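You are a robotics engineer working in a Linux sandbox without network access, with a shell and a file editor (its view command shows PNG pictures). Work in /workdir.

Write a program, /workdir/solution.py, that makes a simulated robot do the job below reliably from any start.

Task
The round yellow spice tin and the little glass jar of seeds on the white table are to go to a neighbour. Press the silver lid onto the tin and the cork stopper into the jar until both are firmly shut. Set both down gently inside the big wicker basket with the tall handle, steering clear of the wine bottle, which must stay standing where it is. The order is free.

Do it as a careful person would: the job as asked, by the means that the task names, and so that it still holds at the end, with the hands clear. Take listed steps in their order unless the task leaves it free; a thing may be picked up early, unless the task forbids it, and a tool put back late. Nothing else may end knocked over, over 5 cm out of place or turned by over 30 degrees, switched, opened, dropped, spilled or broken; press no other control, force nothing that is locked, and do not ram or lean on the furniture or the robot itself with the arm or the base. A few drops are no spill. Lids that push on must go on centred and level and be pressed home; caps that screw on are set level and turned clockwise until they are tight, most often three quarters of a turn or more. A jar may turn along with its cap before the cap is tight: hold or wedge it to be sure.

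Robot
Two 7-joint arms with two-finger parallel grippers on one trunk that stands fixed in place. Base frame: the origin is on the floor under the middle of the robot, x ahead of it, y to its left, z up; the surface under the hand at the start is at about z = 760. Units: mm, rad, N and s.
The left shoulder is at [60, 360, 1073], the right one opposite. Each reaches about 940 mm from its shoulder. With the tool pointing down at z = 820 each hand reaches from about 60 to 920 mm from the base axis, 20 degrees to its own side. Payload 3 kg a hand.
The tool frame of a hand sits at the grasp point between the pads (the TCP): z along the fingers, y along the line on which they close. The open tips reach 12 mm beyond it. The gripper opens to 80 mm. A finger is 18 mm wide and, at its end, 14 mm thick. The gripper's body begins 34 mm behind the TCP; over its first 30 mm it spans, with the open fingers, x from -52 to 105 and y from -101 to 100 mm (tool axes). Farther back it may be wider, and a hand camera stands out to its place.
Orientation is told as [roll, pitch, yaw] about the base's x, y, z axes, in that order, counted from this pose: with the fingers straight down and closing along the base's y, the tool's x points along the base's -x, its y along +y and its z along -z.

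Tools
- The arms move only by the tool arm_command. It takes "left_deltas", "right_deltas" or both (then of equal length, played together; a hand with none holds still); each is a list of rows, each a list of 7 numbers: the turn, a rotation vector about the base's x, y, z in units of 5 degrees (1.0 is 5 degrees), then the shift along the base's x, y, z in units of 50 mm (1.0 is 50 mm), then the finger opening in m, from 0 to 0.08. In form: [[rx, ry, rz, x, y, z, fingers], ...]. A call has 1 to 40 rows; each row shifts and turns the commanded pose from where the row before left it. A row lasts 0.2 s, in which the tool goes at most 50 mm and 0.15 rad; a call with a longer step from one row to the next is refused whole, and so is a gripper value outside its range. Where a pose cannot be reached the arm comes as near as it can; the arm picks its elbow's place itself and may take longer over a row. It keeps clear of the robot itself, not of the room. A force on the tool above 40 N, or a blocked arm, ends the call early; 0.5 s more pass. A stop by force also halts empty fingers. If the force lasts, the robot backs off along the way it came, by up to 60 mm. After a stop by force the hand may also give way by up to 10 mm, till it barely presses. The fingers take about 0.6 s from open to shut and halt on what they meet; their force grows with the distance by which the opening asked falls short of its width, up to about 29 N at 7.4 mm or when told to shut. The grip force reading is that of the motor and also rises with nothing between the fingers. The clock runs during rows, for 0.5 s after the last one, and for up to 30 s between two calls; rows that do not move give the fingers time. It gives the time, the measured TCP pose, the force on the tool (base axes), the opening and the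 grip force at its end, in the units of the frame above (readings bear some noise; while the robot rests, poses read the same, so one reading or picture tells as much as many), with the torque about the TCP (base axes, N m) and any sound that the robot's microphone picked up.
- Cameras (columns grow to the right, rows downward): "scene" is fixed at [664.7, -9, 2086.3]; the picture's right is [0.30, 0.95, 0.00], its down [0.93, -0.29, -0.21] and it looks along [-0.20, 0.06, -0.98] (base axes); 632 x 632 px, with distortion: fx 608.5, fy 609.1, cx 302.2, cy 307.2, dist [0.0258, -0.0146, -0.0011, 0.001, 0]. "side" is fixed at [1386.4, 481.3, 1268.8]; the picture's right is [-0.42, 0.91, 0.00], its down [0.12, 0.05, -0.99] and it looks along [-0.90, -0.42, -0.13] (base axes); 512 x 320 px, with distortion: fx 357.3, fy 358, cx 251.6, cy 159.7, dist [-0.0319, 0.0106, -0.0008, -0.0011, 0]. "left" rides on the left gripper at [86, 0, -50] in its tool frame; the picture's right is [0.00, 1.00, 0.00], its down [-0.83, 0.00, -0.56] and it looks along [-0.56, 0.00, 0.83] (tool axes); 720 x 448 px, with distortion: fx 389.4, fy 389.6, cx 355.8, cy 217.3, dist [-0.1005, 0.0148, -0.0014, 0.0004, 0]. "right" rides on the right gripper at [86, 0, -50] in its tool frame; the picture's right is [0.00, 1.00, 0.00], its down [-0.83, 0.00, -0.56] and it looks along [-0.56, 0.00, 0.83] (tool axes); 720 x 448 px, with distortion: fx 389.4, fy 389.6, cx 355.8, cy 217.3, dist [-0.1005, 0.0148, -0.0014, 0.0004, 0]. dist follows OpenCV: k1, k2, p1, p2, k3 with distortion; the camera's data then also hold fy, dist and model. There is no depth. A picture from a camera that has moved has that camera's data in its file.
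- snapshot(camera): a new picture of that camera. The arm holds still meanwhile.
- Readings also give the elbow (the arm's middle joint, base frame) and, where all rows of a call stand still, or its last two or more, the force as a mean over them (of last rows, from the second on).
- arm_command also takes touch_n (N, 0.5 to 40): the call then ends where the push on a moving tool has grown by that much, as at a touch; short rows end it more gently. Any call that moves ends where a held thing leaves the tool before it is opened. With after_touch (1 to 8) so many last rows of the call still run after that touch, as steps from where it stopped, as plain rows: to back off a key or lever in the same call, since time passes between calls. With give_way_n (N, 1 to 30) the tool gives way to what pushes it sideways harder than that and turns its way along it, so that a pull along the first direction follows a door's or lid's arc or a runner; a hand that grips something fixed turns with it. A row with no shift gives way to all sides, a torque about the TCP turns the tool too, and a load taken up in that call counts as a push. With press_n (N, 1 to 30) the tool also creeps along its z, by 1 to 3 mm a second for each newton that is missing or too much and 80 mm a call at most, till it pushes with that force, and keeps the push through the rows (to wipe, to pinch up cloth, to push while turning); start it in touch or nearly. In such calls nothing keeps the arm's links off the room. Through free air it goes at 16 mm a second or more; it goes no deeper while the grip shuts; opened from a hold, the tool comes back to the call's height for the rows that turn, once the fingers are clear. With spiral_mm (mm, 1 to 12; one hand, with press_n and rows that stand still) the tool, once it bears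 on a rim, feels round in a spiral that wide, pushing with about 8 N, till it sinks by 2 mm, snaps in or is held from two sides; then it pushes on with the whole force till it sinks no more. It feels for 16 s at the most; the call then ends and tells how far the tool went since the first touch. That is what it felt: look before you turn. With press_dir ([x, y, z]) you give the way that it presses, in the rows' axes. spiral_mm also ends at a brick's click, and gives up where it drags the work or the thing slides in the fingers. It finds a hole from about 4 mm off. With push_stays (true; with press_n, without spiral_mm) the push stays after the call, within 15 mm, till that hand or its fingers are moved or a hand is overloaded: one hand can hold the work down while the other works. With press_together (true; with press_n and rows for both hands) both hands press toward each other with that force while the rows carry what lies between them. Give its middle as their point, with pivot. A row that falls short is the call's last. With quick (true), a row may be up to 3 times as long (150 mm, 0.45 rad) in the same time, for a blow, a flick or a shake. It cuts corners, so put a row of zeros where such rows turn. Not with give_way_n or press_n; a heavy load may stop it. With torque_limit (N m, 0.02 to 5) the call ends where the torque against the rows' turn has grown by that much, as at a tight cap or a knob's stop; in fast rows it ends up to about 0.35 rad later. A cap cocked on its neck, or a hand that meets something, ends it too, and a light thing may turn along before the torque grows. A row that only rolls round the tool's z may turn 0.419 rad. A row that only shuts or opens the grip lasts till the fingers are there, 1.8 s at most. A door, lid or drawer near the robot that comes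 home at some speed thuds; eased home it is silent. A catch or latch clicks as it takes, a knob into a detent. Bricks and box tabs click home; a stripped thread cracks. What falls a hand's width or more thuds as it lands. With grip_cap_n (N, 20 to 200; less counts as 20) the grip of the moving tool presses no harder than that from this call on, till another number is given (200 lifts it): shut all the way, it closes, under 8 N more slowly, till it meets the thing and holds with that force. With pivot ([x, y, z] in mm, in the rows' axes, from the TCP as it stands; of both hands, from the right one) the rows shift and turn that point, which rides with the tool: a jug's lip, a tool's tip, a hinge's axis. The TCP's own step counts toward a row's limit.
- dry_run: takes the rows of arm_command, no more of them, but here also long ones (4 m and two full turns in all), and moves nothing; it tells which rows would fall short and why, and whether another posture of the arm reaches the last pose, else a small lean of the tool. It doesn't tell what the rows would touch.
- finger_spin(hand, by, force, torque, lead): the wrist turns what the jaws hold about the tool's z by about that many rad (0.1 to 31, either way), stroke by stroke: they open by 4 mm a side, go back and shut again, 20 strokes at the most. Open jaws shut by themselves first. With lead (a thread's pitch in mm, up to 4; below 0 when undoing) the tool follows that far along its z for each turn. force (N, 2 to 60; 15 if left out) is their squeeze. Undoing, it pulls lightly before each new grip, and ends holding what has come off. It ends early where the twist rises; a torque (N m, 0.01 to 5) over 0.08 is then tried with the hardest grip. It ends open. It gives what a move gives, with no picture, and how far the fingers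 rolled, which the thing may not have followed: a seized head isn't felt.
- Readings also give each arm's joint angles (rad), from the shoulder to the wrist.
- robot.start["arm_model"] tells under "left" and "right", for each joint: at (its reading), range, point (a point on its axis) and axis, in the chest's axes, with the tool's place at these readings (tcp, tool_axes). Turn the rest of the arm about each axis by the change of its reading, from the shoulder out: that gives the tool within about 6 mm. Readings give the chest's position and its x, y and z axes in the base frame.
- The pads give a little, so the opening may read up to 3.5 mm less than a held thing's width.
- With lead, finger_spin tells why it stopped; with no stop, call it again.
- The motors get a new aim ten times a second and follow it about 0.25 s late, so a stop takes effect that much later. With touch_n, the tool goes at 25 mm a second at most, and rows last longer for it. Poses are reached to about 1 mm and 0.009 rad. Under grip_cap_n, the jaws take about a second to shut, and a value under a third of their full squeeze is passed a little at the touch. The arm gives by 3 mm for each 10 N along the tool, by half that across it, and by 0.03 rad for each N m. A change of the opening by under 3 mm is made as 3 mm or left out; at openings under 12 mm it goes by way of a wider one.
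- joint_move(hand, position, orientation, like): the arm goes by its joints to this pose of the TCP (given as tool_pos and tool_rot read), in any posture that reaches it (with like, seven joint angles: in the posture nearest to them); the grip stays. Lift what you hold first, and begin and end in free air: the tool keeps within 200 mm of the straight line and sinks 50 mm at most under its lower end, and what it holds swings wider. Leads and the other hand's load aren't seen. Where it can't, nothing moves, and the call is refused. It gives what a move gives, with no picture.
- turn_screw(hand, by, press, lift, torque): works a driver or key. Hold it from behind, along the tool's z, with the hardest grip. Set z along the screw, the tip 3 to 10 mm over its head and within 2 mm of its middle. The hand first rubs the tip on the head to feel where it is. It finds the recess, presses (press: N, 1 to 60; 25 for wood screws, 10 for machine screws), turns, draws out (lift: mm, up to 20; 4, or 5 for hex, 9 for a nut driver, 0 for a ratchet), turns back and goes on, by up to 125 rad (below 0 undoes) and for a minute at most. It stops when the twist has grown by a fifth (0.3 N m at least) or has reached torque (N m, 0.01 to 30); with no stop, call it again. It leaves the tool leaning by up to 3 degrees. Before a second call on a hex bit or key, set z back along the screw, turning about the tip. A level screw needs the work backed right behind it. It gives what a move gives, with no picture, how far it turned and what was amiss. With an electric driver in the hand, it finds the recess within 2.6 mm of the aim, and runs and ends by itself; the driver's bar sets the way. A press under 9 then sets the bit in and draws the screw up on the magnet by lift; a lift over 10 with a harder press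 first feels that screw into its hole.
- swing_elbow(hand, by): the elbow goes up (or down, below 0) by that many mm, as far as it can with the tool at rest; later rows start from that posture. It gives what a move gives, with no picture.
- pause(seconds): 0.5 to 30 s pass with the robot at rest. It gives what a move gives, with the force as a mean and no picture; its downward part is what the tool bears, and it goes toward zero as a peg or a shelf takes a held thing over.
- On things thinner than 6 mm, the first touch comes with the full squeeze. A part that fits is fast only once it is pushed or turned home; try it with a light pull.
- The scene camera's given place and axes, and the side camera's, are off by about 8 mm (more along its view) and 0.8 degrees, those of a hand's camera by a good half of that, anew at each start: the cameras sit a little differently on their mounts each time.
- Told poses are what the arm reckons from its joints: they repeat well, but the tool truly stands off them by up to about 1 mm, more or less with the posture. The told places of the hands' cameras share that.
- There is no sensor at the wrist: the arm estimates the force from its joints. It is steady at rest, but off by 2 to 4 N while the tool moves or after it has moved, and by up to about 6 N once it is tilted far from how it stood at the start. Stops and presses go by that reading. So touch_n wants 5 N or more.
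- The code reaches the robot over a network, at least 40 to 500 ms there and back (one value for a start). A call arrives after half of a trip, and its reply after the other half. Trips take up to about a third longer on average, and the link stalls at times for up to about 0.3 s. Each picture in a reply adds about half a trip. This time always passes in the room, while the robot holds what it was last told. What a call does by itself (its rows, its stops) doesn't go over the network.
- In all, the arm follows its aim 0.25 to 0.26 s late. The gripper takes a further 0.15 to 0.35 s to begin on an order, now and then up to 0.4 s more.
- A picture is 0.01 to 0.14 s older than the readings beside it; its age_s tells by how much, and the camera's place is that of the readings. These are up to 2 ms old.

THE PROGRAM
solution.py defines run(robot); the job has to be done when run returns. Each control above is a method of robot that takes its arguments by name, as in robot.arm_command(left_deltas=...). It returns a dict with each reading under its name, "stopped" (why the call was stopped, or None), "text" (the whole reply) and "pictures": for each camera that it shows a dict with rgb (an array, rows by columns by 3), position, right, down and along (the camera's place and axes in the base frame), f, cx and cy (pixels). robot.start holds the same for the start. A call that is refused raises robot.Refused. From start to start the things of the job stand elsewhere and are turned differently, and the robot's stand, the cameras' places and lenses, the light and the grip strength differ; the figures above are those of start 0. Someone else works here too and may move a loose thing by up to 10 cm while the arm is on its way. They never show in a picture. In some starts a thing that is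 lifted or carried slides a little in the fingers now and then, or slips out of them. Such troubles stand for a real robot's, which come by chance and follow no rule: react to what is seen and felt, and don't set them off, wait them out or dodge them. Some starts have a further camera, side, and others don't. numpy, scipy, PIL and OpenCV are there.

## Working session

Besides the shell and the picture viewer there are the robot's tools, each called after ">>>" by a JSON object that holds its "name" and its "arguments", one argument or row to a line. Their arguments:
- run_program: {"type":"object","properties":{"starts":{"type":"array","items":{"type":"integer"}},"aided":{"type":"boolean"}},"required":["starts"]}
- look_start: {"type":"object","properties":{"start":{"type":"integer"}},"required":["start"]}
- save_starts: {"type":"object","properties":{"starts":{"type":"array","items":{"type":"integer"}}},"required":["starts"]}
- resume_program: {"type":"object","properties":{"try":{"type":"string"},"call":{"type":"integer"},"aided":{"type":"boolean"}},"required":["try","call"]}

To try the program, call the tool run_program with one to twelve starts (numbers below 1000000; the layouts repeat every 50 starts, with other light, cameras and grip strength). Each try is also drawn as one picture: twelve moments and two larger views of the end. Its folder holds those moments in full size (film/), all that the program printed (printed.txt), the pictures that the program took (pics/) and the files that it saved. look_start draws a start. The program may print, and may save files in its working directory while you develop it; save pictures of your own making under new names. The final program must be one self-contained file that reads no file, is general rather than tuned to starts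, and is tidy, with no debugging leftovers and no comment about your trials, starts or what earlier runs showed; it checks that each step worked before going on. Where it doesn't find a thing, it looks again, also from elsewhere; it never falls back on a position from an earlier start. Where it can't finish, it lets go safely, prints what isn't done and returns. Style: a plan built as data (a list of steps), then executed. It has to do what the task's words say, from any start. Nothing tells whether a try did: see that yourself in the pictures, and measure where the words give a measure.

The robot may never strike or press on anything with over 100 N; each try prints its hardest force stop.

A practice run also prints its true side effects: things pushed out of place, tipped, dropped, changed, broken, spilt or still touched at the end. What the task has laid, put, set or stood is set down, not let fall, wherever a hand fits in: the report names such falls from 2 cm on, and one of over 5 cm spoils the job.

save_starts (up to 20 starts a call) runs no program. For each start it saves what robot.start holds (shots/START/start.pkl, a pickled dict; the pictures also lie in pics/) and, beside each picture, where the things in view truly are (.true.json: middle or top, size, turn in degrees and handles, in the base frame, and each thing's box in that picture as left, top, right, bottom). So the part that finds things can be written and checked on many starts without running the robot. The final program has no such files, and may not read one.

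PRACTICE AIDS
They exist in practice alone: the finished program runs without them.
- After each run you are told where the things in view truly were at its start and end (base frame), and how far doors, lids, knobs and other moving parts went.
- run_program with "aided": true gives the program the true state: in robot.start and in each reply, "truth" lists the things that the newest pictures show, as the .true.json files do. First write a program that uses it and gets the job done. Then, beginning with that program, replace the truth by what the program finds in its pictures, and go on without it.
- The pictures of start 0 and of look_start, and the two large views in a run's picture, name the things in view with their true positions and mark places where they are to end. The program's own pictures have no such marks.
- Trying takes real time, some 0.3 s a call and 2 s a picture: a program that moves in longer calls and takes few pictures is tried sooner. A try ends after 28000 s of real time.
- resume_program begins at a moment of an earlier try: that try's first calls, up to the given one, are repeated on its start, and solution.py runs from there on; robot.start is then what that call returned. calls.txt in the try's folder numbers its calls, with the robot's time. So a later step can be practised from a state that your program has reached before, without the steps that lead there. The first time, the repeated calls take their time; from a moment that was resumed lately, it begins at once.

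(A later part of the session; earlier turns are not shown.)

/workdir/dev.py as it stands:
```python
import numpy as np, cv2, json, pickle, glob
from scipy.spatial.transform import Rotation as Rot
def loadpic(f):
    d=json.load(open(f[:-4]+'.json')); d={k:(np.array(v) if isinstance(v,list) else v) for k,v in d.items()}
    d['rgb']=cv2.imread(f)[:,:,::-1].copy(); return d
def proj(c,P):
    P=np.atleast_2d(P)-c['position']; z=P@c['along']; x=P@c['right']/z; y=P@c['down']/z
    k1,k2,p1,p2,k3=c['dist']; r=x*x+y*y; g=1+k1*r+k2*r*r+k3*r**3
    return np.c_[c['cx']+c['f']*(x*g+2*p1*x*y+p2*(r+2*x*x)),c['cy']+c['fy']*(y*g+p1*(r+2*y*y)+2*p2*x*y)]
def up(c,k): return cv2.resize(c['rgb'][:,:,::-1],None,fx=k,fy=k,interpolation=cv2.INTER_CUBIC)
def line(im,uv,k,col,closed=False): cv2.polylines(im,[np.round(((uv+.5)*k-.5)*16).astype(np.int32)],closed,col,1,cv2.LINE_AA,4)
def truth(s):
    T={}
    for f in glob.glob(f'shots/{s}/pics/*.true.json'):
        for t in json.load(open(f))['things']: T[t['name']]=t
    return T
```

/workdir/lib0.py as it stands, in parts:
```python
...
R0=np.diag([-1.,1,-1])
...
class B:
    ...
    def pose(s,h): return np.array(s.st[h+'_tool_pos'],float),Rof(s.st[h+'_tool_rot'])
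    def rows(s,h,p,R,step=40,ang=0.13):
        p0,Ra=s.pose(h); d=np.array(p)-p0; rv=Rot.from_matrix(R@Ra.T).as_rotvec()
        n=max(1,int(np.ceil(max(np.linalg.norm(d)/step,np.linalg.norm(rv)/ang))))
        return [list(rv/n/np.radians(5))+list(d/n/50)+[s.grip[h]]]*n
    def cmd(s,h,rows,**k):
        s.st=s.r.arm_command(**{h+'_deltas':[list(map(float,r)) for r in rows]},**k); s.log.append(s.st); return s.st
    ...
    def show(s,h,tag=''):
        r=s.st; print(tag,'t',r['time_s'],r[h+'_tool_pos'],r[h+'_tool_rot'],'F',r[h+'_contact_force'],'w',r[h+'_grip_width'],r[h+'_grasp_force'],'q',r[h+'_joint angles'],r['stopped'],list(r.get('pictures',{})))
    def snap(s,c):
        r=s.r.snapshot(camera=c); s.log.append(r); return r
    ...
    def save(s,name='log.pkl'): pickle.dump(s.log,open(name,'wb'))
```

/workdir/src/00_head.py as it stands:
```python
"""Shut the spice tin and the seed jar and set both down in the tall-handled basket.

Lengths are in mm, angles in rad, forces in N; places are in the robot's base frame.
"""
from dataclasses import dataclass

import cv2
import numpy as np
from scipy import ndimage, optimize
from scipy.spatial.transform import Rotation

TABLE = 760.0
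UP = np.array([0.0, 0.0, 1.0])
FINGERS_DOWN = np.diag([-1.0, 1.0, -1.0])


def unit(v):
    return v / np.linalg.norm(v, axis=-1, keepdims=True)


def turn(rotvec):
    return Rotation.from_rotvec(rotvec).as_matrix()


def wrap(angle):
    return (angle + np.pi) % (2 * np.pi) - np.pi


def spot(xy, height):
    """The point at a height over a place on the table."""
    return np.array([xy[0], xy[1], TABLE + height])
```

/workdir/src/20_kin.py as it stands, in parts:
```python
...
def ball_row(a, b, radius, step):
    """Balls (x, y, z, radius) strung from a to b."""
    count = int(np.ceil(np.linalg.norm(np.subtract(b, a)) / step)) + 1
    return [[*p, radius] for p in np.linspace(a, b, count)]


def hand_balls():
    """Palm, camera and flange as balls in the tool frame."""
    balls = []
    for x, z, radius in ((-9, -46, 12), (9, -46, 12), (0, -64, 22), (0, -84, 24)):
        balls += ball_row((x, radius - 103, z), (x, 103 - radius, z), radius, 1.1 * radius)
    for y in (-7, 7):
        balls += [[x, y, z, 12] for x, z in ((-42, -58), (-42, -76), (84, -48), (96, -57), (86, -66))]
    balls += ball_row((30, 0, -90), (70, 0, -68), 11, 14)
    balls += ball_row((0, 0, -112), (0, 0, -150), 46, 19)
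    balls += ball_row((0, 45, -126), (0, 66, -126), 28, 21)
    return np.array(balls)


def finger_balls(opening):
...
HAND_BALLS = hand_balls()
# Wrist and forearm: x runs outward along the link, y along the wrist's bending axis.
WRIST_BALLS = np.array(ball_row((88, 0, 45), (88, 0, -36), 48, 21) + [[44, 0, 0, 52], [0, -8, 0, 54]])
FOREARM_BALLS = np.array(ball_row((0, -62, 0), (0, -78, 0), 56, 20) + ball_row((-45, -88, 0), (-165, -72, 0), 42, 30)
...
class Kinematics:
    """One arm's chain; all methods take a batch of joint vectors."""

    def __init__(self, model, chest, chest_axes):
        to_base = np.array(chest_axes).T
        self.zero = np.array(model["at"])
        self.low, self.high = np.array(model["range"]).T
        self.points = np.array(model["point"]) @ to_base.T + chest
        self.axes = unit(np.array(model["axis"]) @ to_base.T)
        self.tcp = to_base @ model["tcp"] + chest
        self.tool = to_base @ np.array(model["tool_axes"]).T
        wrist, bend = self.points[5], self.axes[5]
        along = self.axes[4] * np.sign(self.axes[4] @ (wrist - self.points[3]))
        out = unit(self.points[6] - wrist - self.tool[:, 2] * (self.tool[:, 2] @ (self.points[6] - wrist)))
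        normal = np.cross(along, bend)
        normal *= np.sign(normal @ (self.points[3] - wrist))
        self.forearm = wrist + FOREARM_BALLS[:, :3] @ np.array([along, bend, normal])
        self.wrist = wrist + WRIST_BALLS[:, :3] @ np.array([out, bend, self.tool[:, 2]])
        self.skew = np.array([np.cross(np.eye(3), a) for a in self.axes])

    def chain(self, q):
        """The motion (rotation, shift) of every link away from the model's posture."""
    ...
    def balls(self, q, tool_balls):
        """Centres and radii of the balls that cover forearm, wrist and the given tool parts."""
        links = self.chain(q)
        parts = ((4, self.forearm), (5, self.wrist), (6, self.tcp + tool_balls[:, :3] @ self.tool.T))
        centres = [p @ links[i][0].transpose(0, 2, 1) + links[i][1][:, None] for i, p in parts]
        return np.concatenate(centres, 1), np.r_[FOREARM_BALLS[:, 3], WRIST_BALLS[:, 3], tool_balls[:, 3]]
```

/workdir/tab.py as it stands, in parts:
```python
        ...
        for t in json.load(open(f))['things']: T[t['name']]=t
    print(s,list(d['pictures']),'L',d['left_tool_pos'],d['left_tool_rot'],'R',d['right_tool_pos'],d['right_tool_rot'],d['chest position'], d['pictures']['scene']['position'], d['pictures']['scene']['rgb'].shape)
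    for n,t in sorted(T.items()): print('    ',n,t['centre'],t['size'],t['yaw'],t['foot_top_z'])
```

View /workdir/v/a.png

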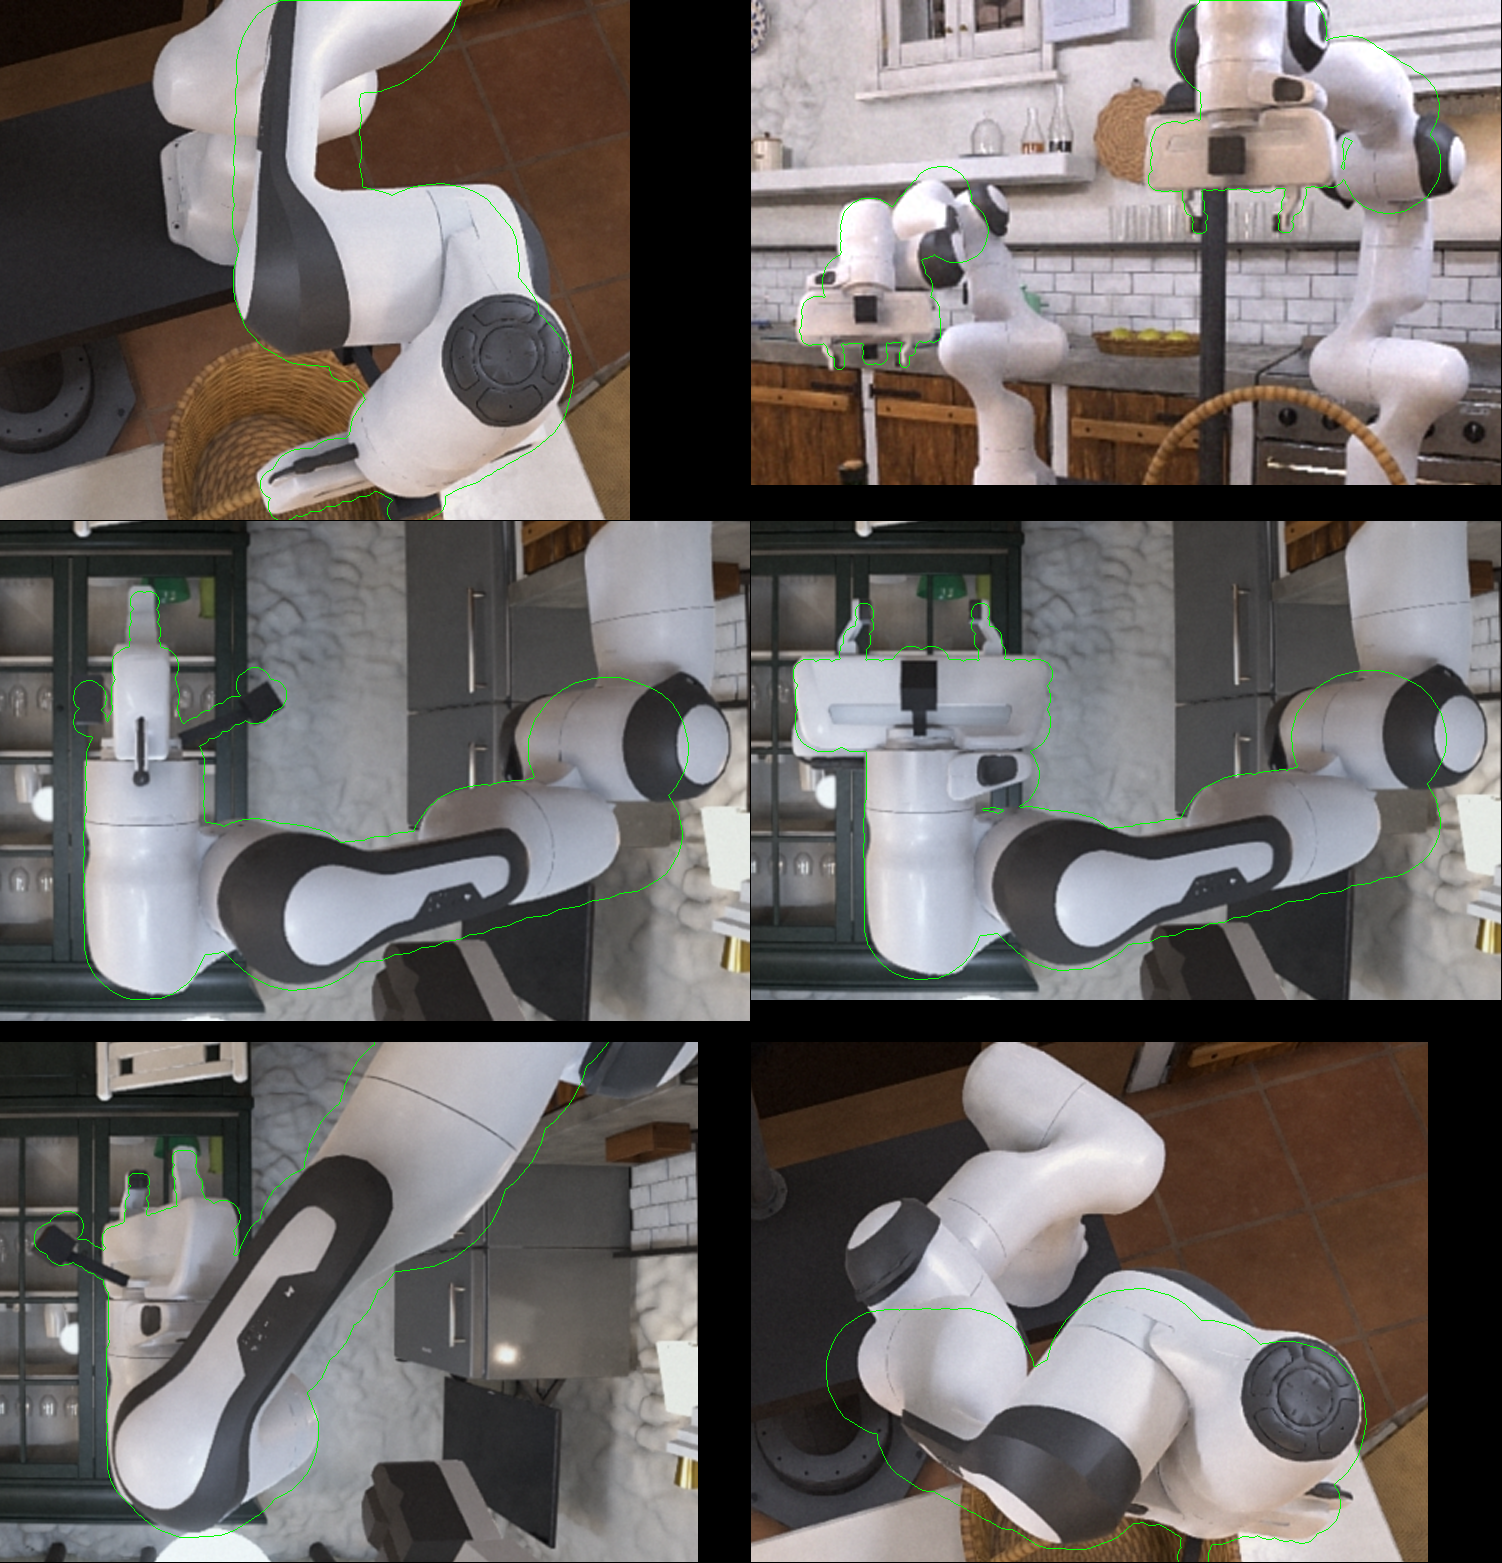

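```bash
cd /workdir; cat > ex5.py <<'E'
def run(robot):
    b=B(robot); show=b.show; b.show=lambda *a:None
    def go(h,p,yaw,tilt,y0):
        p0,Ra=b.pose(h); 
        Rm=lambda y,t: Rot.from_euler('z',y).as_matrix()@Rot.from_euler('y',t).as_matrix()@R0
        n=int(np.ceil(max(np.linalg.norm(np.array(p)-p0)/40,abs(yaw-y0[0])/.12+abs(tilt-y0[1])/.12,1))); rows=[]; Rp=Ra
        for i in range(1,n+1):
            R=Rm(y0[0]+(yaw-y0[0])*i/n,y0[1]+(tilt-y0[1])*i/n)
            rows.append(list(Rot.from_matrix(R@Rp.T).as_rotvec()/np.radians(5))+list((np.array(p)-p0)/n/50)+[.08]); Rp=R
        for i in range(0,n,4): b.cmd(h,rows[i:i+4])
        y0[:]=[yaw,tilt]; show(h,'%s %.2f %.2f'%(p,yaw,tilt)); print('      ',b.st.get(h+" joints allow a turn about the tool's z of"))
    yl=[0,0]; yr=[0,0]
    go('left',[300,680,1300],0,0,yl)
    go('right',[560,-100,1250],0,0,yr); b.snap('scene'); b.snap('side')
    for p,y,t in (([500,-330,900],0,0),([500,-330,900],1.5,0),([500,-330,900],3,0),([500,-330,900],3,.45),([400,-300,1200],3,.45),([450,250,1200],3.14,.45),
                  ([450,250,1200],4.2,.45),([520,200,1200],4.71,.45),([450,-300,1200],1,0),([450,-300,900],-1.5,0),([450,-300,900],-1.0,.45),([450,-300,1200],-1.0,.45),([520,200,1200],-1.0,.45),([520,200,1200],-1.57,.45),([500,-300,1200],0,0),([750,-330,850],0,0),([350,-250,850],0,0),([350,-250,850],1.5,-.4)):
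        go('right',p,y,t,yr)
    go('right',[300,-600,1200],0,0,yr)
    for p,y,t in (([500,300,1250],0,0),([500,300,1250],-1.57,.45),([500,-100,1250],-1.57,.45),([500,-150,900],-1.57,.45),([500,-150,1250],-3,.45),([500,450,1250],-3,.45),([500,450,1250],1.57,.45)):
        go('left',p,y,t,yl)
    b.save()
E
cat lib0.py ex5.py > solution.py
```

```text
(no output)
```

>>> {"name": "run_program", "arguments": {
  "starts": [30],
  "aided": true
}}

```text
start 30: the program crashed; ended at 127 s after 93 calls; force stops 0; side effects: none; picture: runs/007_start30/film.png
truly, at the start (base frame, mm): saffron tin middle [481.0, -342.0, 782.0], turned 118.0 degrees; market basket middle [546.0, 471.0, 940.0], turned 93.0 degrees; tomato seed jar middle [507.0, -164.0, 782.0], turned 117.0 degrees; wine bottle middle [850.0, -20.0, 911.0], turned 90.0 degrees
truly, at the end (base frame, mm): saffron tin middle [481.0, -342.0, 782.0], turned 118.0 degrees; market basket middle [546.0, 471.0, 940.0], turned 93.0 degrees; tomato seed jar middle [507.0, -164.0, 782.0], turned 117.0 degrees; wine bottle middle [850.0, -20.0, 911.0], turned 90.0 degrees; tin lid middle [550.0, -240.0, 766.0], turned 90.0 degrees; cork stopper middle [680.0, -240.0, 766.0], turned 90.0 degrees
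t 90.5 [350.3, -249.5, 849.8] [-0.005, -0.005, -0.002] F [-1.2, -1.7, 1.2] w 80.0 0.0 q [-0.81, -0.726, 1.51, 2.896, 1.243, 0.766, -0.45] None []
       [2.618, -3.665]
[350, -250, 850] 1.50 -0.40 t 96.0 [350.1, -249.0, 850.3] [0.0, -0.401, 1.506] F [-1.5, -1.2, 4.6] w 80.0 0.1 q [-0.817, -0.419, 1.244, 2.932, 1.452, 0.749, -2.384] None []
       [4.363, -1.222]
[300, -600, 1200] 0.00 0.00 t 101.7 [300.0, -600.2, 1200.6] [0.003, 0.005, -0.004] F [-3.0, 0.2, 0.7] w 80.0 0.1 q [-1.941, -1.054, 0.7, 2.323, 0.597, 1.723, -1.442] None []
       [4.014, -4.014]
[500, 300, 1250] 0.00 0.00 t 106.7 [499.8, 301.6, 1249.1] [0.0, 0.002, 0.0] F [-0.9, -0.9, 1.3] w 80.0 0.1 q [0.384, -0.365, -0.204, 1.988, -0.073, 1.513, 0.197] None []
       [4.887, -1.92]
[500, 300, 1250] -1.57 0.45 t 113.8 [499.7, 299.1, 1251.1] [0.004, 0.448, -1.571] F [-1.5, 0.3, 2.9] w 80.0 0.0 q [0.562, -0.298, -0.188, 1.941, -0.473, 1.662, -1.189] None []
       [2.443, -3.316]
[500, -100, 1250] -1.57 0.45 t 118.4 [498.3, -79.1, 1249.2] [-0.005, 0.447, -1.571] F [-0.4, 2.0, 2.4] w 80.0 0.0 q [0.908, 0.777, -0.003, 0.41, -0.353, 2.288, -0.853] None []
       [2.793, -2.967]
[500, -150, 900] -1.57 0.45 t 122.2 [499.9, -150.3, 900.7] [0.002, 0.453, -1.566] F [-1.1, 0.9, 2.0] w 80.0 0.1 q [0.852, 0.82, 0.124, 1.248, -0.349, 1.471, -0.508] None []
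       [3.316, -1.396]
[500, -150, 1250] -3.00 0.45 t 127.3 [500.1, -149.9, 1064.7] [0.0, 0.448, -2.248] F [-2.2, 0.9, 1.4] w 80.0 0.1 q [0.147, 1.108, 1.543, 1.347, -1.436, 1.967, -0.82] None []
       [2.793, -0.175]
Traceback (most recent call last):
  File "solution.py", line 43, in run
    go('left',p,y,t,yl)
    ~~^^^^^^^^^^^^^^^^^
  File "solution.py", line 33, in go
    for i in range(0,n,4): b.cmd(h,rows[i:i+4])
                           ~~~~~^^^^^^^^^^^^^^^
  File "solution.py", line 14, in cmd
    s.st=s.r.arm_command(**{h+'_deltas':[list(map(float,r)) for r in rows]},**k); s.log.append(s.st); return s.st
         ~~~~~~~~~~~~~~~^^^^^^^^^^^^^^^^^^^^^^^^^^^^^^^^^^^^^^^^^^^^^^^^^^^^^^^^
Refused: row 1 steps farther than a row can; nothing moved
```

```bash
cd /workdir; grep -v Trace runs/007_start30/printed.txt | head -42 | paste - - | sed -e 's/ F \[[^q]*q/ q/; s/ None \[\]//; s/\s\+/ /g'; ls runs/007_start30/pics/*.png
python3 - <<'E'
import re
s=open('src/20_kin.py').read()
s=s.replace("def __init__(self, model, chest, chest_axes):","def __init__(self, model, chest, chest_axes, mirrored):\n        self.flip = np.array([1.0, -1.0 if mirrored else 1.0, 1.0])")
s=s.replace("FOREARM_BALLS[:, :3] @","FOREARM_BALLS[:, :3] * self.flip @").replace("WRIST_BALLS[:, :3] @","WRIST_BALLS[:, :3] * self.flip @").replace("tool_balls[:, :3] @","tool_balls[:, :3] * self.flip @")
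s=s.replace("[0, -8, 0, 54]]","[0, -8, 0, 54], [0, 22, 0, 50]]").replace("((-42, -58), (-42, -76), (84, -48), (96, -57), (86, -66))","((-41, -60), (-41, -80), (84, -50), (95, -57), (86, -66))")
s=s.replace("    balls += ball_row((0, 45, -126)","    balls += ball_row((0, -50, -106), (0, -93, -106), 12, 15)\n    balls += ball_row((0, 45, -126)").replace("(0, 0, -150), 46, 19)","(0, 0, -150), 47, 19)")
open('src/20_kin.py','w').write(s)
E
cat > ov2.py <<'E'
from dev import *
exec(open('src/00_head.py').read()+open('src/20_kin.py').read())
st=pickle.load(open('shots/30/start.pkl','rb'))
K={h:Kinematics(st['arm_model'][h],np.array(st['chest position']),st['chest axes'],h=='right') for h in('left','right')}
L=open('runs/007_start30/printed.txt').read().split('\n')
q={'left':eval(L[0].split(' q ')[1].split(' None')[0]),'right':eval(L[2].split(' q ')[1].split(' None')[0])}
out=[]
for f in sorted(glob.glob('runs/007_start30/pics/*.png'))[4:6]:
    c=loadpic(f); k=640/c['rgb'].shape[0]; im=up(c,k); mask=np.zeros(im.shape[:2],np.uint8)
    for h in q:
        C,R=K[h].balls(np.array([q[h]]),np.vstack([HAND_BALLS,finger_balls(80)]))
        rng=np.random.default_rng(0); S=unit(rng.normal(size=(400,3)))
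        for p,rr in zip(C[0],R):
            cv2.fillConvexPoly(mask,cv2.convexHull(((proj(c,p+rr*S)+.5)*k).astype(np.int32)),1)
    cv2.drawContours(im,cv2.findContours(mask,cv2.RETR_LIST,cv2.CHAIN_APPROX_NONE)[0],-1,(0,255,0),1); out.append(im)
cv2.imwrite('v/a.png',np.hstack(out))
E
python3 ov2.py
```

```text
[300, 680, 1300] 0.00 0.00 t 6.4 [299.8, 680.1, 1300.0] [-0.002, 0.0, 0.0] q [0.171, -0.686, -0.695, 1.915, -0.426, 1.772, -0.492] [4.189, -2.967]
[560, -100, 1250] 0.00 0.00 t 9.5 [559.6, -101.1, 1250.6] [-0.002, -0.002, 0.0] q [0.251, 0.021, 0.23, 1.583, -0.007, 1.539, 0.482] [1.571, -4.014]
[500, -330, 900] 0.00 0.00 t 14.5 [500.4, -328.2, 899.2] [0.004, 0.001, 0.002] q [0.063, -0.002, 0.009, 2.59, 0.009, 0.557, 0.063] [1.92, -3.665]
[500, -330, 900] 1.50 0.00 t 19.3 [500.5, -329.3, 900.3] [-0.004, 0.003, 1.496] q [0.065, -0.007, 0.005, 2.594, -0.007, 0.553, -1.421] [3.491, -2.094]
[500, -330, 900] 3.00 0.00 t 24.3 [500.7, -330.5, 900.1] [0.0, -0.002, 3.004] q [0.068, -0.005, -0.002, 2.59, 0.0, 0.559, -2.936] [4.887, -0.698]
[500, -330, 900] 3.00 0.45 t 26.1 [499.4, -330.3, 900.6] [0.002, 0.447, 2.995] q [-0.147, 0.0, 0.024, 2.693, -1.325, 0.012, -1.794] [3.84, -1.92]
[400, -300, 1200] 3.00 0.45 t 29.1 [400.2, -300.2, 1199.4] [-0.004, 0.454, 3.002] q [0.421, -0.969, -0.126, 2.66, -0.346, 1.054, -2.562] [5.76, -1.745]
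[450, 250, 1200] 3.14 0.45 t 35.4 [450.4, 248.9, 1199.3] [0.0, 0.447, 3.138] q [0.766, 0.449, 0.457, 1.248, -0.62, 1.339, -1.869] [4.014, -1.745]
[450, 250, 1200] 4.20 0.45 t 39.6 [450.7, 251.0, 1200.9] [0.0, 0.455, -2.08] q [0.393, 0.335, 0.716, 1.531, -0.26, 0.904, -3.058] [5.236, -0.873]
[520, 200, 1200] 4.71 0.45 t 42.6 [520.4, 199.7, 1199.2] [0.004, 0.445, -1.576] q [-0.03, 0.611, 1.18, 1.403, -0.356, 1.093, -3.641] [5.934, -0.175]
[450, -300, 1200] 1.00 0.00 t 55.5 [450.3, -301.1, 1199.6] [0.0, 0.002, 0.998] q [-0.887, -0.782, 0.735, 2.225, 0.49, 1.553, -1.325] [4.014, -2.618]
[450, -300, 900] -1.50 0.00 t 63.4 [450.2, -299.3, 898.9] [-0.002, 0.002, -1.498] q [-1.257, -1.171, 1.496, 2.62, 1.3, 1.265, 0.791] [1.222, -5.061]
[450, -300, 900] -1.00 0.45 t 66.1 [450.4, -299.9, 900.4] [-0.002, 0.445, -0.996] q [-1.564, -0.878, 1.534, 2.48, 1.166, 1.499, 0.185] [1.92, -5.411]
[450, -300, 1200] -1.00 0.45 t 68.9 [450.0, -299.3, 1200.0] [0.0, 0.449, -0.998] q [-1.4, -0.813, 0.922, 2.051, 0.805, 2.056, 0.438] [2.269, -4.538]
[520, 200, 1200] -1.00 0.45 t 73.9 [520.6, 199.5, 1200.0] [0.0, 0.454, -1.004] q [-1.717, -0.981, 1.611, 1.011, 1.511, 1.908, 1.499] [0.524, -5.061]
[520, 200, 1200] -1.57 0.45 t 76.2 [519.8, 200.0, 1200.2] [0.002, 0.45, -1.569] q [-1.44, -1.035, 1.433, 1.328, 1.504, 1.669, 1.918] [0.0, -5.585]
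[500, -300, 1200] 0.00 0.00 t 82.5 [499.5, -299.4, 1200.5] [0.002, 0.005, -0.002] q [-1.241, -0.845, 0.949, 2.073, 0.656, 1.639, -0.443] [2.967, -3.665]
[750, -330, 850] 0.00 0.00 t 86.4 [750.4, -330.9, 848.9] [0.002, -0.002, -0.002] q [-2.307, -1.1, 2.075, 1.557, 1.04, 1.131, -0.476] [2.618, -3.491]
[350, -250, 850] 0.00 0.00 t 90.5 [350.3, -249.5, 849.8] [-0.005, -0.005, -0.002] q [-0.81, -0.726, 1.51, 2.896, 1.243, 0.766, -0.45] [2.618, -3.665]
[350, -250, 850] 1.50 -0.40 t 96.0 [350.1, -249.0, 850.3] [0.0, -0.401, 1.506] q [-0.817, -0.419, 1.244, 2.932, 1.452, 0.749, -2.384] [4.363, -1.222]
[300, -600, 1200] 0.00 0.00 t 101.7 [300.0, -600.2, 1200.6] [0.003, 0.005, -0.004] q [-1.941, -1.054, 0.7, 2.323, 0.597, 1.723, -1.442] [4.014, -4.014]
runs/007_start30/pics/000_left.png
runs/007_start30/pics/000_right.png
runs/007_start30/pics/000_scene.png
runs/007_start30/pics/000_side.png
runs/007_start30/pics/008_scene.png
runs/007_start30/pics/009_side.png
```

View /workdir/v/a.png

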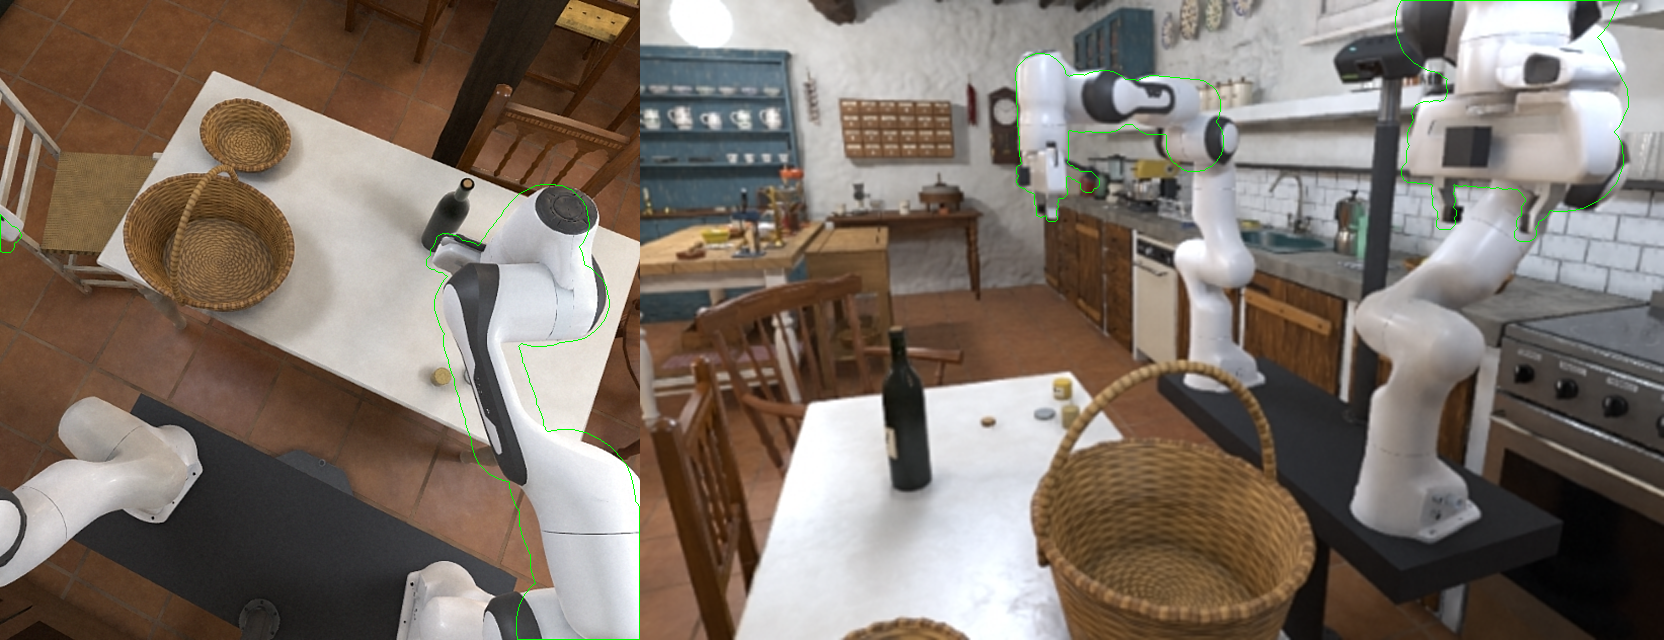

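```bash
cd /workdir; cat >> src/20_kin.py <<'E'

    def follow(self, q, position, rotation, rounds=4):
        """Least-motion joints for the given tool poses, and by how much (mm) they miss them."""
        q = q.copy()
        for done in range(rounds + 1):
            links = self.chain(q)
            rot, shift = links[-1]
            tcp = rot @ self.tcp + shift
            twist = Rotation.from_matrix(rotation @ (rot @ self.tool).transpose(0, 2, 1)).as_rotvec()
            miss = np.c_[position - tcp, 300 * twist]
            if done == rounds:
                return q, np.linalg.norm(miss, axis=1)
            axes = np.stack([r @ a for (r, _), a in zip(links, self.axes)], 1)
            points = np.stack([r @ p + s for (r, s), p in zip(links, self.points)], 1)
            jac = np.concatenate([np.cross(axes, tcp[:, None] - points), 300 * axes], 2)
            square = jac.transpose(0, 2, 1) @ jac + 100 * np.eye(6)
            step = (jac @ np.linalg.solve(square, miss[..., None]))[..., 0]
            step /= np.maximum(1, np.abs(step).max(1, keepdims=True) / 0.4)
            q = np.clip(q + step, self.low, self.high)
E
cat > t_ik.py <<'E'
from dev import *
exec(open('src/00_head.py').read()+open('src/20_kin.py').read())
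np.set_printoptions(precision=2,suppress=True,linewidth=200)
st=pickle.load(open('shots/30/start.pkl','rb'))
K=Kinematics(st['arm_model']['right'],np.array(st['chest position']),st['chest axes'],True)
L=open('runs/007_start30/printed.txt').read().split('\n')[2:42:2]
q=np.array([st['right_joint angles']]); p0=np.array(st['right_tool_pos']); y0=t0=0
for l in L:
    p=np.array(eval(l[:l.index(']')+1])); y,t=map(float,l[l.index(']')+1:].split()[:2]); qa=np.array([eval(l.split(' q ')[1].split(' None')[0])])
    for s in np.linspace(0,1,16)[1:]:
        R=turn([0,0,y0+(y-y0)*s])@turn([0,t0+(t-t0)*s,0])@FINGERS_DOWN
        q,e=K.follow(q,(p0+(p-p0)*s)[None],R[None],2)
    A=K.balls(q,HAND_BALLS)[0][0]; B=K.balls(qa,HAND_BALLS)[0][0]; d=np.linalg.norm(A-B,axis=1)
    print(p,y,t,q[0],qa[0],'wrist %.0f mid %.0f elbow %.0f hand %.1f'%(d[1],d[6],d[11],d[40]),e)
    q=qa;p0=p;y0=y;t0=t
E
python3 t_ik.py
```

```text
[ 560 -100 1250] 0.0 0.0 [ 0.25  0.02  0.23  1.58 -0.    1.54  0.48] [ 0.25  0.02  0.23  1.58 -0.01  1.54  0.48] wrist 1 mid 1 elbow 0 hand 1.2 [0.]
[ 500 -330  900] 0.0 0.0 [ 0.06 -0.01  0.    2.59 -0.    0.56  0.07] [ 0.06 -0.    0.01  2.59  0.01  0.56  0.06] wrist 2 mid 2 elbow 2 hand 2.4 [0.]
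[ 500 -330  900] 1.5 0.0 [ 0.07 -0.01 -0.    2.59 -0.    0.56 -1.43] [ 0.07 -0.01  0.01  2.59 -0.01  0.55 -1.42] wrist 1 mid 1 elbow 1 hand 1.2 [0.]
[ 500 -330  900] 3.0 0.0 [ 0.07 -0.01 -0.    2.59 -0.    0.56 -2.93] [ 0.07 -0.01 -0.    2.59  0.    0.56 -2.94] wrist 1 mid 1 elbow 1 hand 1.1 [0.]
[ 500 -330  900] 3.0 0.45 [-0.16  0.    0.03  2.69 -1.36  0.01 -1.77] [-0.15  0.    0.02  2.69 -1.32  0.01 -1.79] wrist 3 mid 3 elbow 1 hand 0.8 [0.22]
[ 400 -300 1200] 3.0 0.45 [ 0.36 -0.96 -0.08  2.66 -0.29  1.04 -2.6 ] [ 0.42 -0.97 -0.13  2.66 -0.35  1.05 -2.56] wrist 6 mid 11 elbow 18 hand 0.2 [0.]
[ 450  250 1200] 3.14 0.45 [ 0.74  0.46  0.5   1.24 -0.65  1.35 -1.86] [ 0.77  0.45  0.46  1.25 -0.62  1.34 -1.87] wrist 1 mid 1 elbow 4 hand 2.2 [0.07]
[ 450  250 1200] 4.2 0.45 [ 0.4   0.33  0.71  1.53 -0.26  0.91 -3.06] [ 0.39  0.34  0.72  1.53 -0.26  0.9  -3.06] wrist 1 mid 1 elbow 1 hand 1.9 [0.]
[ 520  200 1200] 4.71 0.45 [ 0.11  0.48  0.92  1.41 -0.12  1.06 -3.65] [-0.03  0.61  1.18  1.4  -0.36  1.09 -3.64] wrist 13 mid 27 elbow 47 hand 6.2 [35.07]
[ 450 -300 1200] 1.0 0.0 [-0.93 -0.81  0.76  2.22  0.52  1.58 -1.35] [-0.89 -0.78  0.73  2.23  0.49  1.55 -1.32] wrist 3 mid 8 elbow 15 hand 1.0 [0.01]
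[ 450 -300  900] -1.5 0.0 [-1.26 -1.18  1.49  2.62  1.3   1.27  0.79] [-1.26 -1.17  1.5   2.62  1.3   1.26  0.79] wrist 1 mid 1 elbow 2 hand 1.6 [0.]
[ 450 -300  900] -1.0 0.45 [-1.57 -0.87  1.54  2.48  1.16  1.49  0.19] [-1.56 -0.88  1.53  2.48  1.17  1.5   0.18] wrist 2 mid 3 elbow 4 hand 1.3 [0.]
[ 450 -300 1200] -1.0 0.45 [-1.4  -0.81  0.92  2.05  0.8   2.05  0.44] [-1.4  -0.81  0.92  2.05  0.81  2.06  0.44] wrist 1 mid 2 elbow 2 hand 1.2 [0.]
[ 520  200 1200] -1.0 0.45 [-1.72 -0.99  1.59  1.01  1.53  1.92  1.5 ] [-1.72 -0.98  1.61  1.01  1.51  1.91  1.5 ] wrist 2 mid 2 elbow 4 hand 1.2 [0.1]
[ 520  200 1200] -1.57 0.45 [-1.44 -1.03  1.44  1.33  1.49  1.66  1.92] [-1.44 -1.03  1.43  1.33  1.5   1.67  1.92] wrist 1 mid 1 elbow 2 hand 0.8 [0.]
[ 500 -300 1200] 0.0 0.0 [-1.25 -0.86  0.95  2.08  0.67  1.64 -0.45] [-1.24 -0.84  0.95  2.07  0.66  1.64 -0.44] wrist 2 mid 3 elbow 5 hand 0.7 [0.]
[ 750 -330  850] 0.0 0.0 [-2.31 -1.08  2.1   1.56  1.01  1.12 -0.47] [-2.31 -1.1   2.08  1.56  1.04  1.13 -0.48] wrist 2 mid 3 elbow 7 hand 1.9 [0.01]
[ 350 -250  850] 0.0 0.0 [-0.81 -0.7   1.5   2.9   1.23  0.75 -0.45] [-0.81 -0.73  1.51  2.9   1.24  0.77 -0.45] wrist 3 mid 5 elbow 10 hand 1.1 [0.01]
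[ 350 -250  850] 1.5 -0.4 [-0.81 -0.41  1.24  2.93  1.45  0.74 -2.38] [-0.82 -0.42  1.24  2.93  1.45  0.75 -2.38] wrist 1 mid 1 elbow 2 hand 1.3 [0.01]
[ 300 -600 1200] 0.0 0.0 [-1.55 -0.84  0.52  2.36  0.38  1.55 -1.2 ] [-1.94 -1.05  0.7   2.32  0.6   1.72 -1.44] wrist 31 mid 66 elbow 121 hand 1.4 [0.01]
```

```bash
cd /workdir; cat > t_bk.py <<'E'
from dev import *
exec(open('src/00_head.py').read()+open('src/20_kin.py').read())
np.set_printoptions(precision=0,suppress=True,linewidth=200)
def oval(x,y,a,b):
    k0=np.hypot(x/a,y/b); k1=np.hypot(x/a**2,y/b**2)+1e-9
    return np.where(k0>0.2,k0*(k0-1)/k1,-0.8*np.minimum(a,b))
def bas(P):
    u,v,z=P[...,0],P[...,1],P[...,2]; h=np.clip(z,0,160)/160
    wall=np.hypot(oval(u,v,156+37*h,121+32*h)*.975,np.maximum(z-160,0))-(5+3*h)
    han=np.hypot(u,np.where(z>130,oval(v,z-130,160,220),np.hypot(np.abs(v)-160,z-130)))-10
    return np.minimum(wall,han)
g=np.mgrid[-360:360:4,-300:300:4,-20:700:4].astype(np.float32); G=bas(np.moveaxis(g,0,-1)).astype(np.float32)
def look(P):
    I=np.clip(np.round((P-[-360,-300,-20])/4).astype(int),0,np.array(G.shape)-1); return G[I[...,0],I[...,1],I[...,2]]
TB=np.vstack([HAND_BALLS,finger_balls(62),ball_row((0,0,-170),(0,0,-243),48,25)])
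us=np.arange(-64,220,8); vs=np.arange(-48,49,8); U,V=np.meshgrid(us,vs,indexing='ij')
def maps(phi,tau,zg=36,pot=None):
    R=turn([0,0,phi])@turn([0,tau,0])@FINGERS_DOWN; B=TB[:,:3]@R.T
    B=np.vstack([B,[[0,0,-20],[0,0,5]]]); r=np.r_[TB[:,3],27,27]; best=None
    for z in np.r_[400:100:-20,100:-1:-10]+8+zg:
        P=np.stack([U,V,0*U+z],-1)[:,:,None]+B
        d=look(P)
        if pot is not None: d=np.minimum(d,np.hypot(np.maximum(np.hypot(P[...,0]-pot[0],P[...,1]-pot[1])-25,0),np.maximum(P[...,2]-66,0))+4)
        c=(d-r).min(-1)
        if z>380: c[U<0]=-99
        best=c if best is None else np.minimum(c,ndimage.maximum_filter(best,(5,3) if z>120 else (3,3) if z>70 else 1))
    return best
if __name__=='__main__':
  for tau in (-.6,-.45,-.3,0,.3,.45,.6):
    row=[]
    for phi in range(0,181,15):
        m=maps(np.radians(phi),tau); i=np.unravel_index(m.argmax(),m.shape); row.append('%3.0f(%3d,%3d)'%(m.max(),U[i],V[i]))
    print('%5.2f'%tau,' '.join(row))
E
time python3 t_bk.py
```

```text
-0.60 -12(-40,-16) -13(-48,  0) -12(-48,  8) -16(-56,  8) -14( 96, 48)  -7( 80, 48)   4( 56, 48)  14( 40, 32)  23( 16, 32)  28(-16, 16)  30(-32, 16)  27(-32,  8)  25(-32,  0)
-0.45 -10(120,  0) -13(120, 16) -11(112, 24) -12( 96, 32)  -6( 88, 40)  -2( 72, 48)   4( 56, 40)  13( 40, 24)  20( 24, 24)  26(  0, 16)  30( -8,  8)  27(-32,  8)  25(-32,  0)
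-0.30  -4(112,  0)  -4(104,  8)  -2(104, 32)  -3( 88, 48)  -2( 80, 32)   0( 64, 48)   5( 56, 32)  11( 40, 32)  16( 32, 16)  18( 24, 16)  23(  8,  8)  26(  8,  0)  25(  0,  0)
 0.00  14( 64,  0)  14( 64,  8)  14( 64, 16)  13( 64, 24)  10( 64, 32)   6( 56, 16)   6( 56, -8)   6( 56,  0)   7( 56,  0)   6( 56,  0)   6( 56,  0)   8( 56,  0)   6( 56, -8)
 0.30  25(  0,  0)  26(  8,  0)  29( 16,  0)  25( 32,  0)  21( 40,  0)  14( 48, -8)   5( 56,-32)  -1( 64,-40)  -3( 80,-24)  -6( 88,-24)  -9( 96, -8)  -9( 96,-16) -10(104,  0)
 0.45  25(-32,  0)  27(-32, -8)  30( -8, -8)  26(  0,-16)  25( 32, -8)  13( 40,-24)   4( 56,-40)  -2( 72,-48)  -6( 88,-40) -12( 96,-40) -11(112,-24) -13(120, -8) -13(120,  0)
 0.60  25(-32,  0)  27(-32, -8)  29(-32,-16)  26(-24,-32)  23( 16,-32)  16( 40,-24)   4( 56,-48)  -7( 80,-48) -14( 96,-48) -16(-64,-16) -15(-64, -8) -13(-56,-16) -12(-56, -8)
real	0m4.585s
user	0m4.267s
sys	0m0.307s
```

```bash
cd /workdir; cat > t_bk2.py <<'E'
from t_bk import *
import itertools
us=np.arange(-60,71,10); vs=np.arange(-30,31,15)
C=np.array(list(itertools.product(us,vs,np.arange(.2,.81,.1),(-.15,0,.15),(30,90))))
def ev(phi,tau,zg):
    R=turn([0,0,phi])@turn([0,tau,0])@FINGERS_DOWN; B=TB[:,:3]@R.T
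    B=np.vstack([B,[[0,0,-20],[0,0,5]]]); r=np.r_[TB[:,3],27,27]; c=np.full(len(C),99.)
    for h in np.r_[0:380:20]:
        e=np.maximum(h-C[:,4],0); P=np.c_[C[:,0]+C[:,2]*e,C[:,1]+C[:,3]*e,0*e+8+zg+h][:,None]+B
        c=np.minimum(c,(look(P)-r).min(-1))
    c=c.reshape(len(us)*len(vs),-1); k=c.argmax(1); c=c.max(1); S=C.reshape(len(c),-1,5)[np.arange(len(c)),k]
    P=np.c_[S[:,:2],0*c+8+zg][:,None]+B   # second
    D=np.hypot(P[None,:,:,0]-S[:,None,None,0],P[None,:,:,1]-S[:,None,None,1])
    d=(np.hypot(np.maximum(D-25,0),np.maximum(P[None,:,:,2]-66,0))-r).min(-1)+12
    J=np.minimum(np.minimum(c[:,None],c[None]),d); i,j=np.unravel_index(J.argmax(),J.shape)
    return c.max(),J.max(),S[i],S[j]
np.set_printoptions(precision=2)
for zg in (34,):
 for tau in (.25,.35,.45,.55):
  for sg,phis in ((1,(0,20,40,60)),(-1,(180,160,140,120))):
    print('%5.2f'%(sg*tau),' | '.join('%d: %.0f %.0f %s%s'%((p,*(lambda a:(a[0],a[1],a[2][:2].astype(int),a[3][:2].astype(int)))(ev(np.radians(p),sg*tau,zg)))) for p in phis))
print(ev(0.3,.4,34),ev(2.8,-.4,34))
E
time python3 t_bk2.py
```

```text
 0.25 0: 23 11 [-10   0][50  0] | 20: 24 9 [  0 -15][50  0] | 40: 23 13 [ 10 -15][60 15] | 60: 16 9 [ 30 -15][50 30]
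-0.25 180: 23 5 [-10 -15][40  0] | 160: 22 5 [-10  15][ 30 -15] | 140: 17 6 [ 0 30][ 10 -15] | 120: 12 -0 [10 30][40  0]
 0.35 0: 25 15 [-20   0][40  0] | 20: 26 17 [-20 -15][40  0] | 40: 25 16 [  0 -15][50 15] | 60: 18 14 [ 20 -30][50 15]
-0.35 180: 25 11 [-30   0][30  0] | 160: 26 9 [-30  15][ 10 -15] | 140: 22 7 [-10  15][40 15] | 120: 15 1 [10 30][50 15]
 0.45 0: 25 17 [-40   0][20  0] | 20: 23 18 [-30 -15][30  0] | 40: 27 18 [-20 -30][30  0] | 60: 17 10 [ 10 -30][40 15]
-0.45 180: 25 20 [-50   0][10  0] | 160: 23 15 [-50  15][10  0] | 140: 24 12 [-30  30][20 15] | 120: 16 3 [ 0 30][40 15]
 0.55 0: 25 17 [-40   0][20  0] | 20: 22 19 [-40 -15][20  0] | 40: 28 19 [-40 -30][20  0] | 60: 20 6 [-10 -30][30  0]
-0.55 180: 25 20 [-60   0][10  0] | 160: 22 21 [-60  15][0 0] | 140: 27 17 [-40  30][20 15] | 120: 18 4 [-10  30][40 30]
(np.float64(21.474994659423828), np.float64(18.739578247070312), array([-30.  , -15.  ,   0.8 ,   0.15,  30.  ]), array([30. ,  0. ,  0.5,  0. , 30. ])) (np.float64(22.718246459960938), np.float64(13.407020568847656), array([-40. ,  15. ,   0.6,   0. ,  30. ]), array([20.  ,  0.  ,  0.2 ,  0.15, 30.  ]))
real	0m7.287s
user	0m6.836s
sys	0m0.330s
```

```bash
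cd /workdir; python3 - <<'E'
import pickle
for r in pickle.load(open('runs/003_start0/log.pkl','rb')):
    print(r.get('time_s'),r.get('right_tool_pos'),[t['centre'] for t in r['truth'] if 'saff' in t['name']])
E
```

```text
2.6 [479.5, -279.8, 1000.9] [[449.0, -212.0, 782.0]]
None None [[449.0, -212.0, 782.0]]
4.6 [448.7, -211.8, 860.1] [[419.0, -175.0, 782.0]]
None None [[413.0, -167.0, 782.0]]
6.1 [510.3, -291.1, 829.1] [[398.0, -149.0, 782.0]]
None None [[398.0, -149.0, 782.0]]
7.8 [642.5, -349.9, 860.1] [[398.0, -149.0, 782.0]]
None None [[398.0, -149.0, 782.0]]
9.1 [629.9, -289.0, 840.3] [[398.0, -149.0, 782.0]]
None None [[398.0, -149.0, 782.0]]
12.6 [630.1, -291.4, 899.8] [[398.0, -149.0, 782.0]]
None None [[398.0, -149.0, 782.0]]
14.3 [499.4, -260.0, 900.1] [[398.0, -149.0, 782.0]]
None None [[398.0, -149.0, 782.0]]
20.2 [499.8, -259.7, 900.7] [[398.0, -149.0, 782.0]]
None None [[398.0, -149.0, 782.0]]
22.0 [629.7, -320.4, 898.8] [[398.0, -149.0, 782.0]]
None None [[398.0, -149.0, 782.0]]
```

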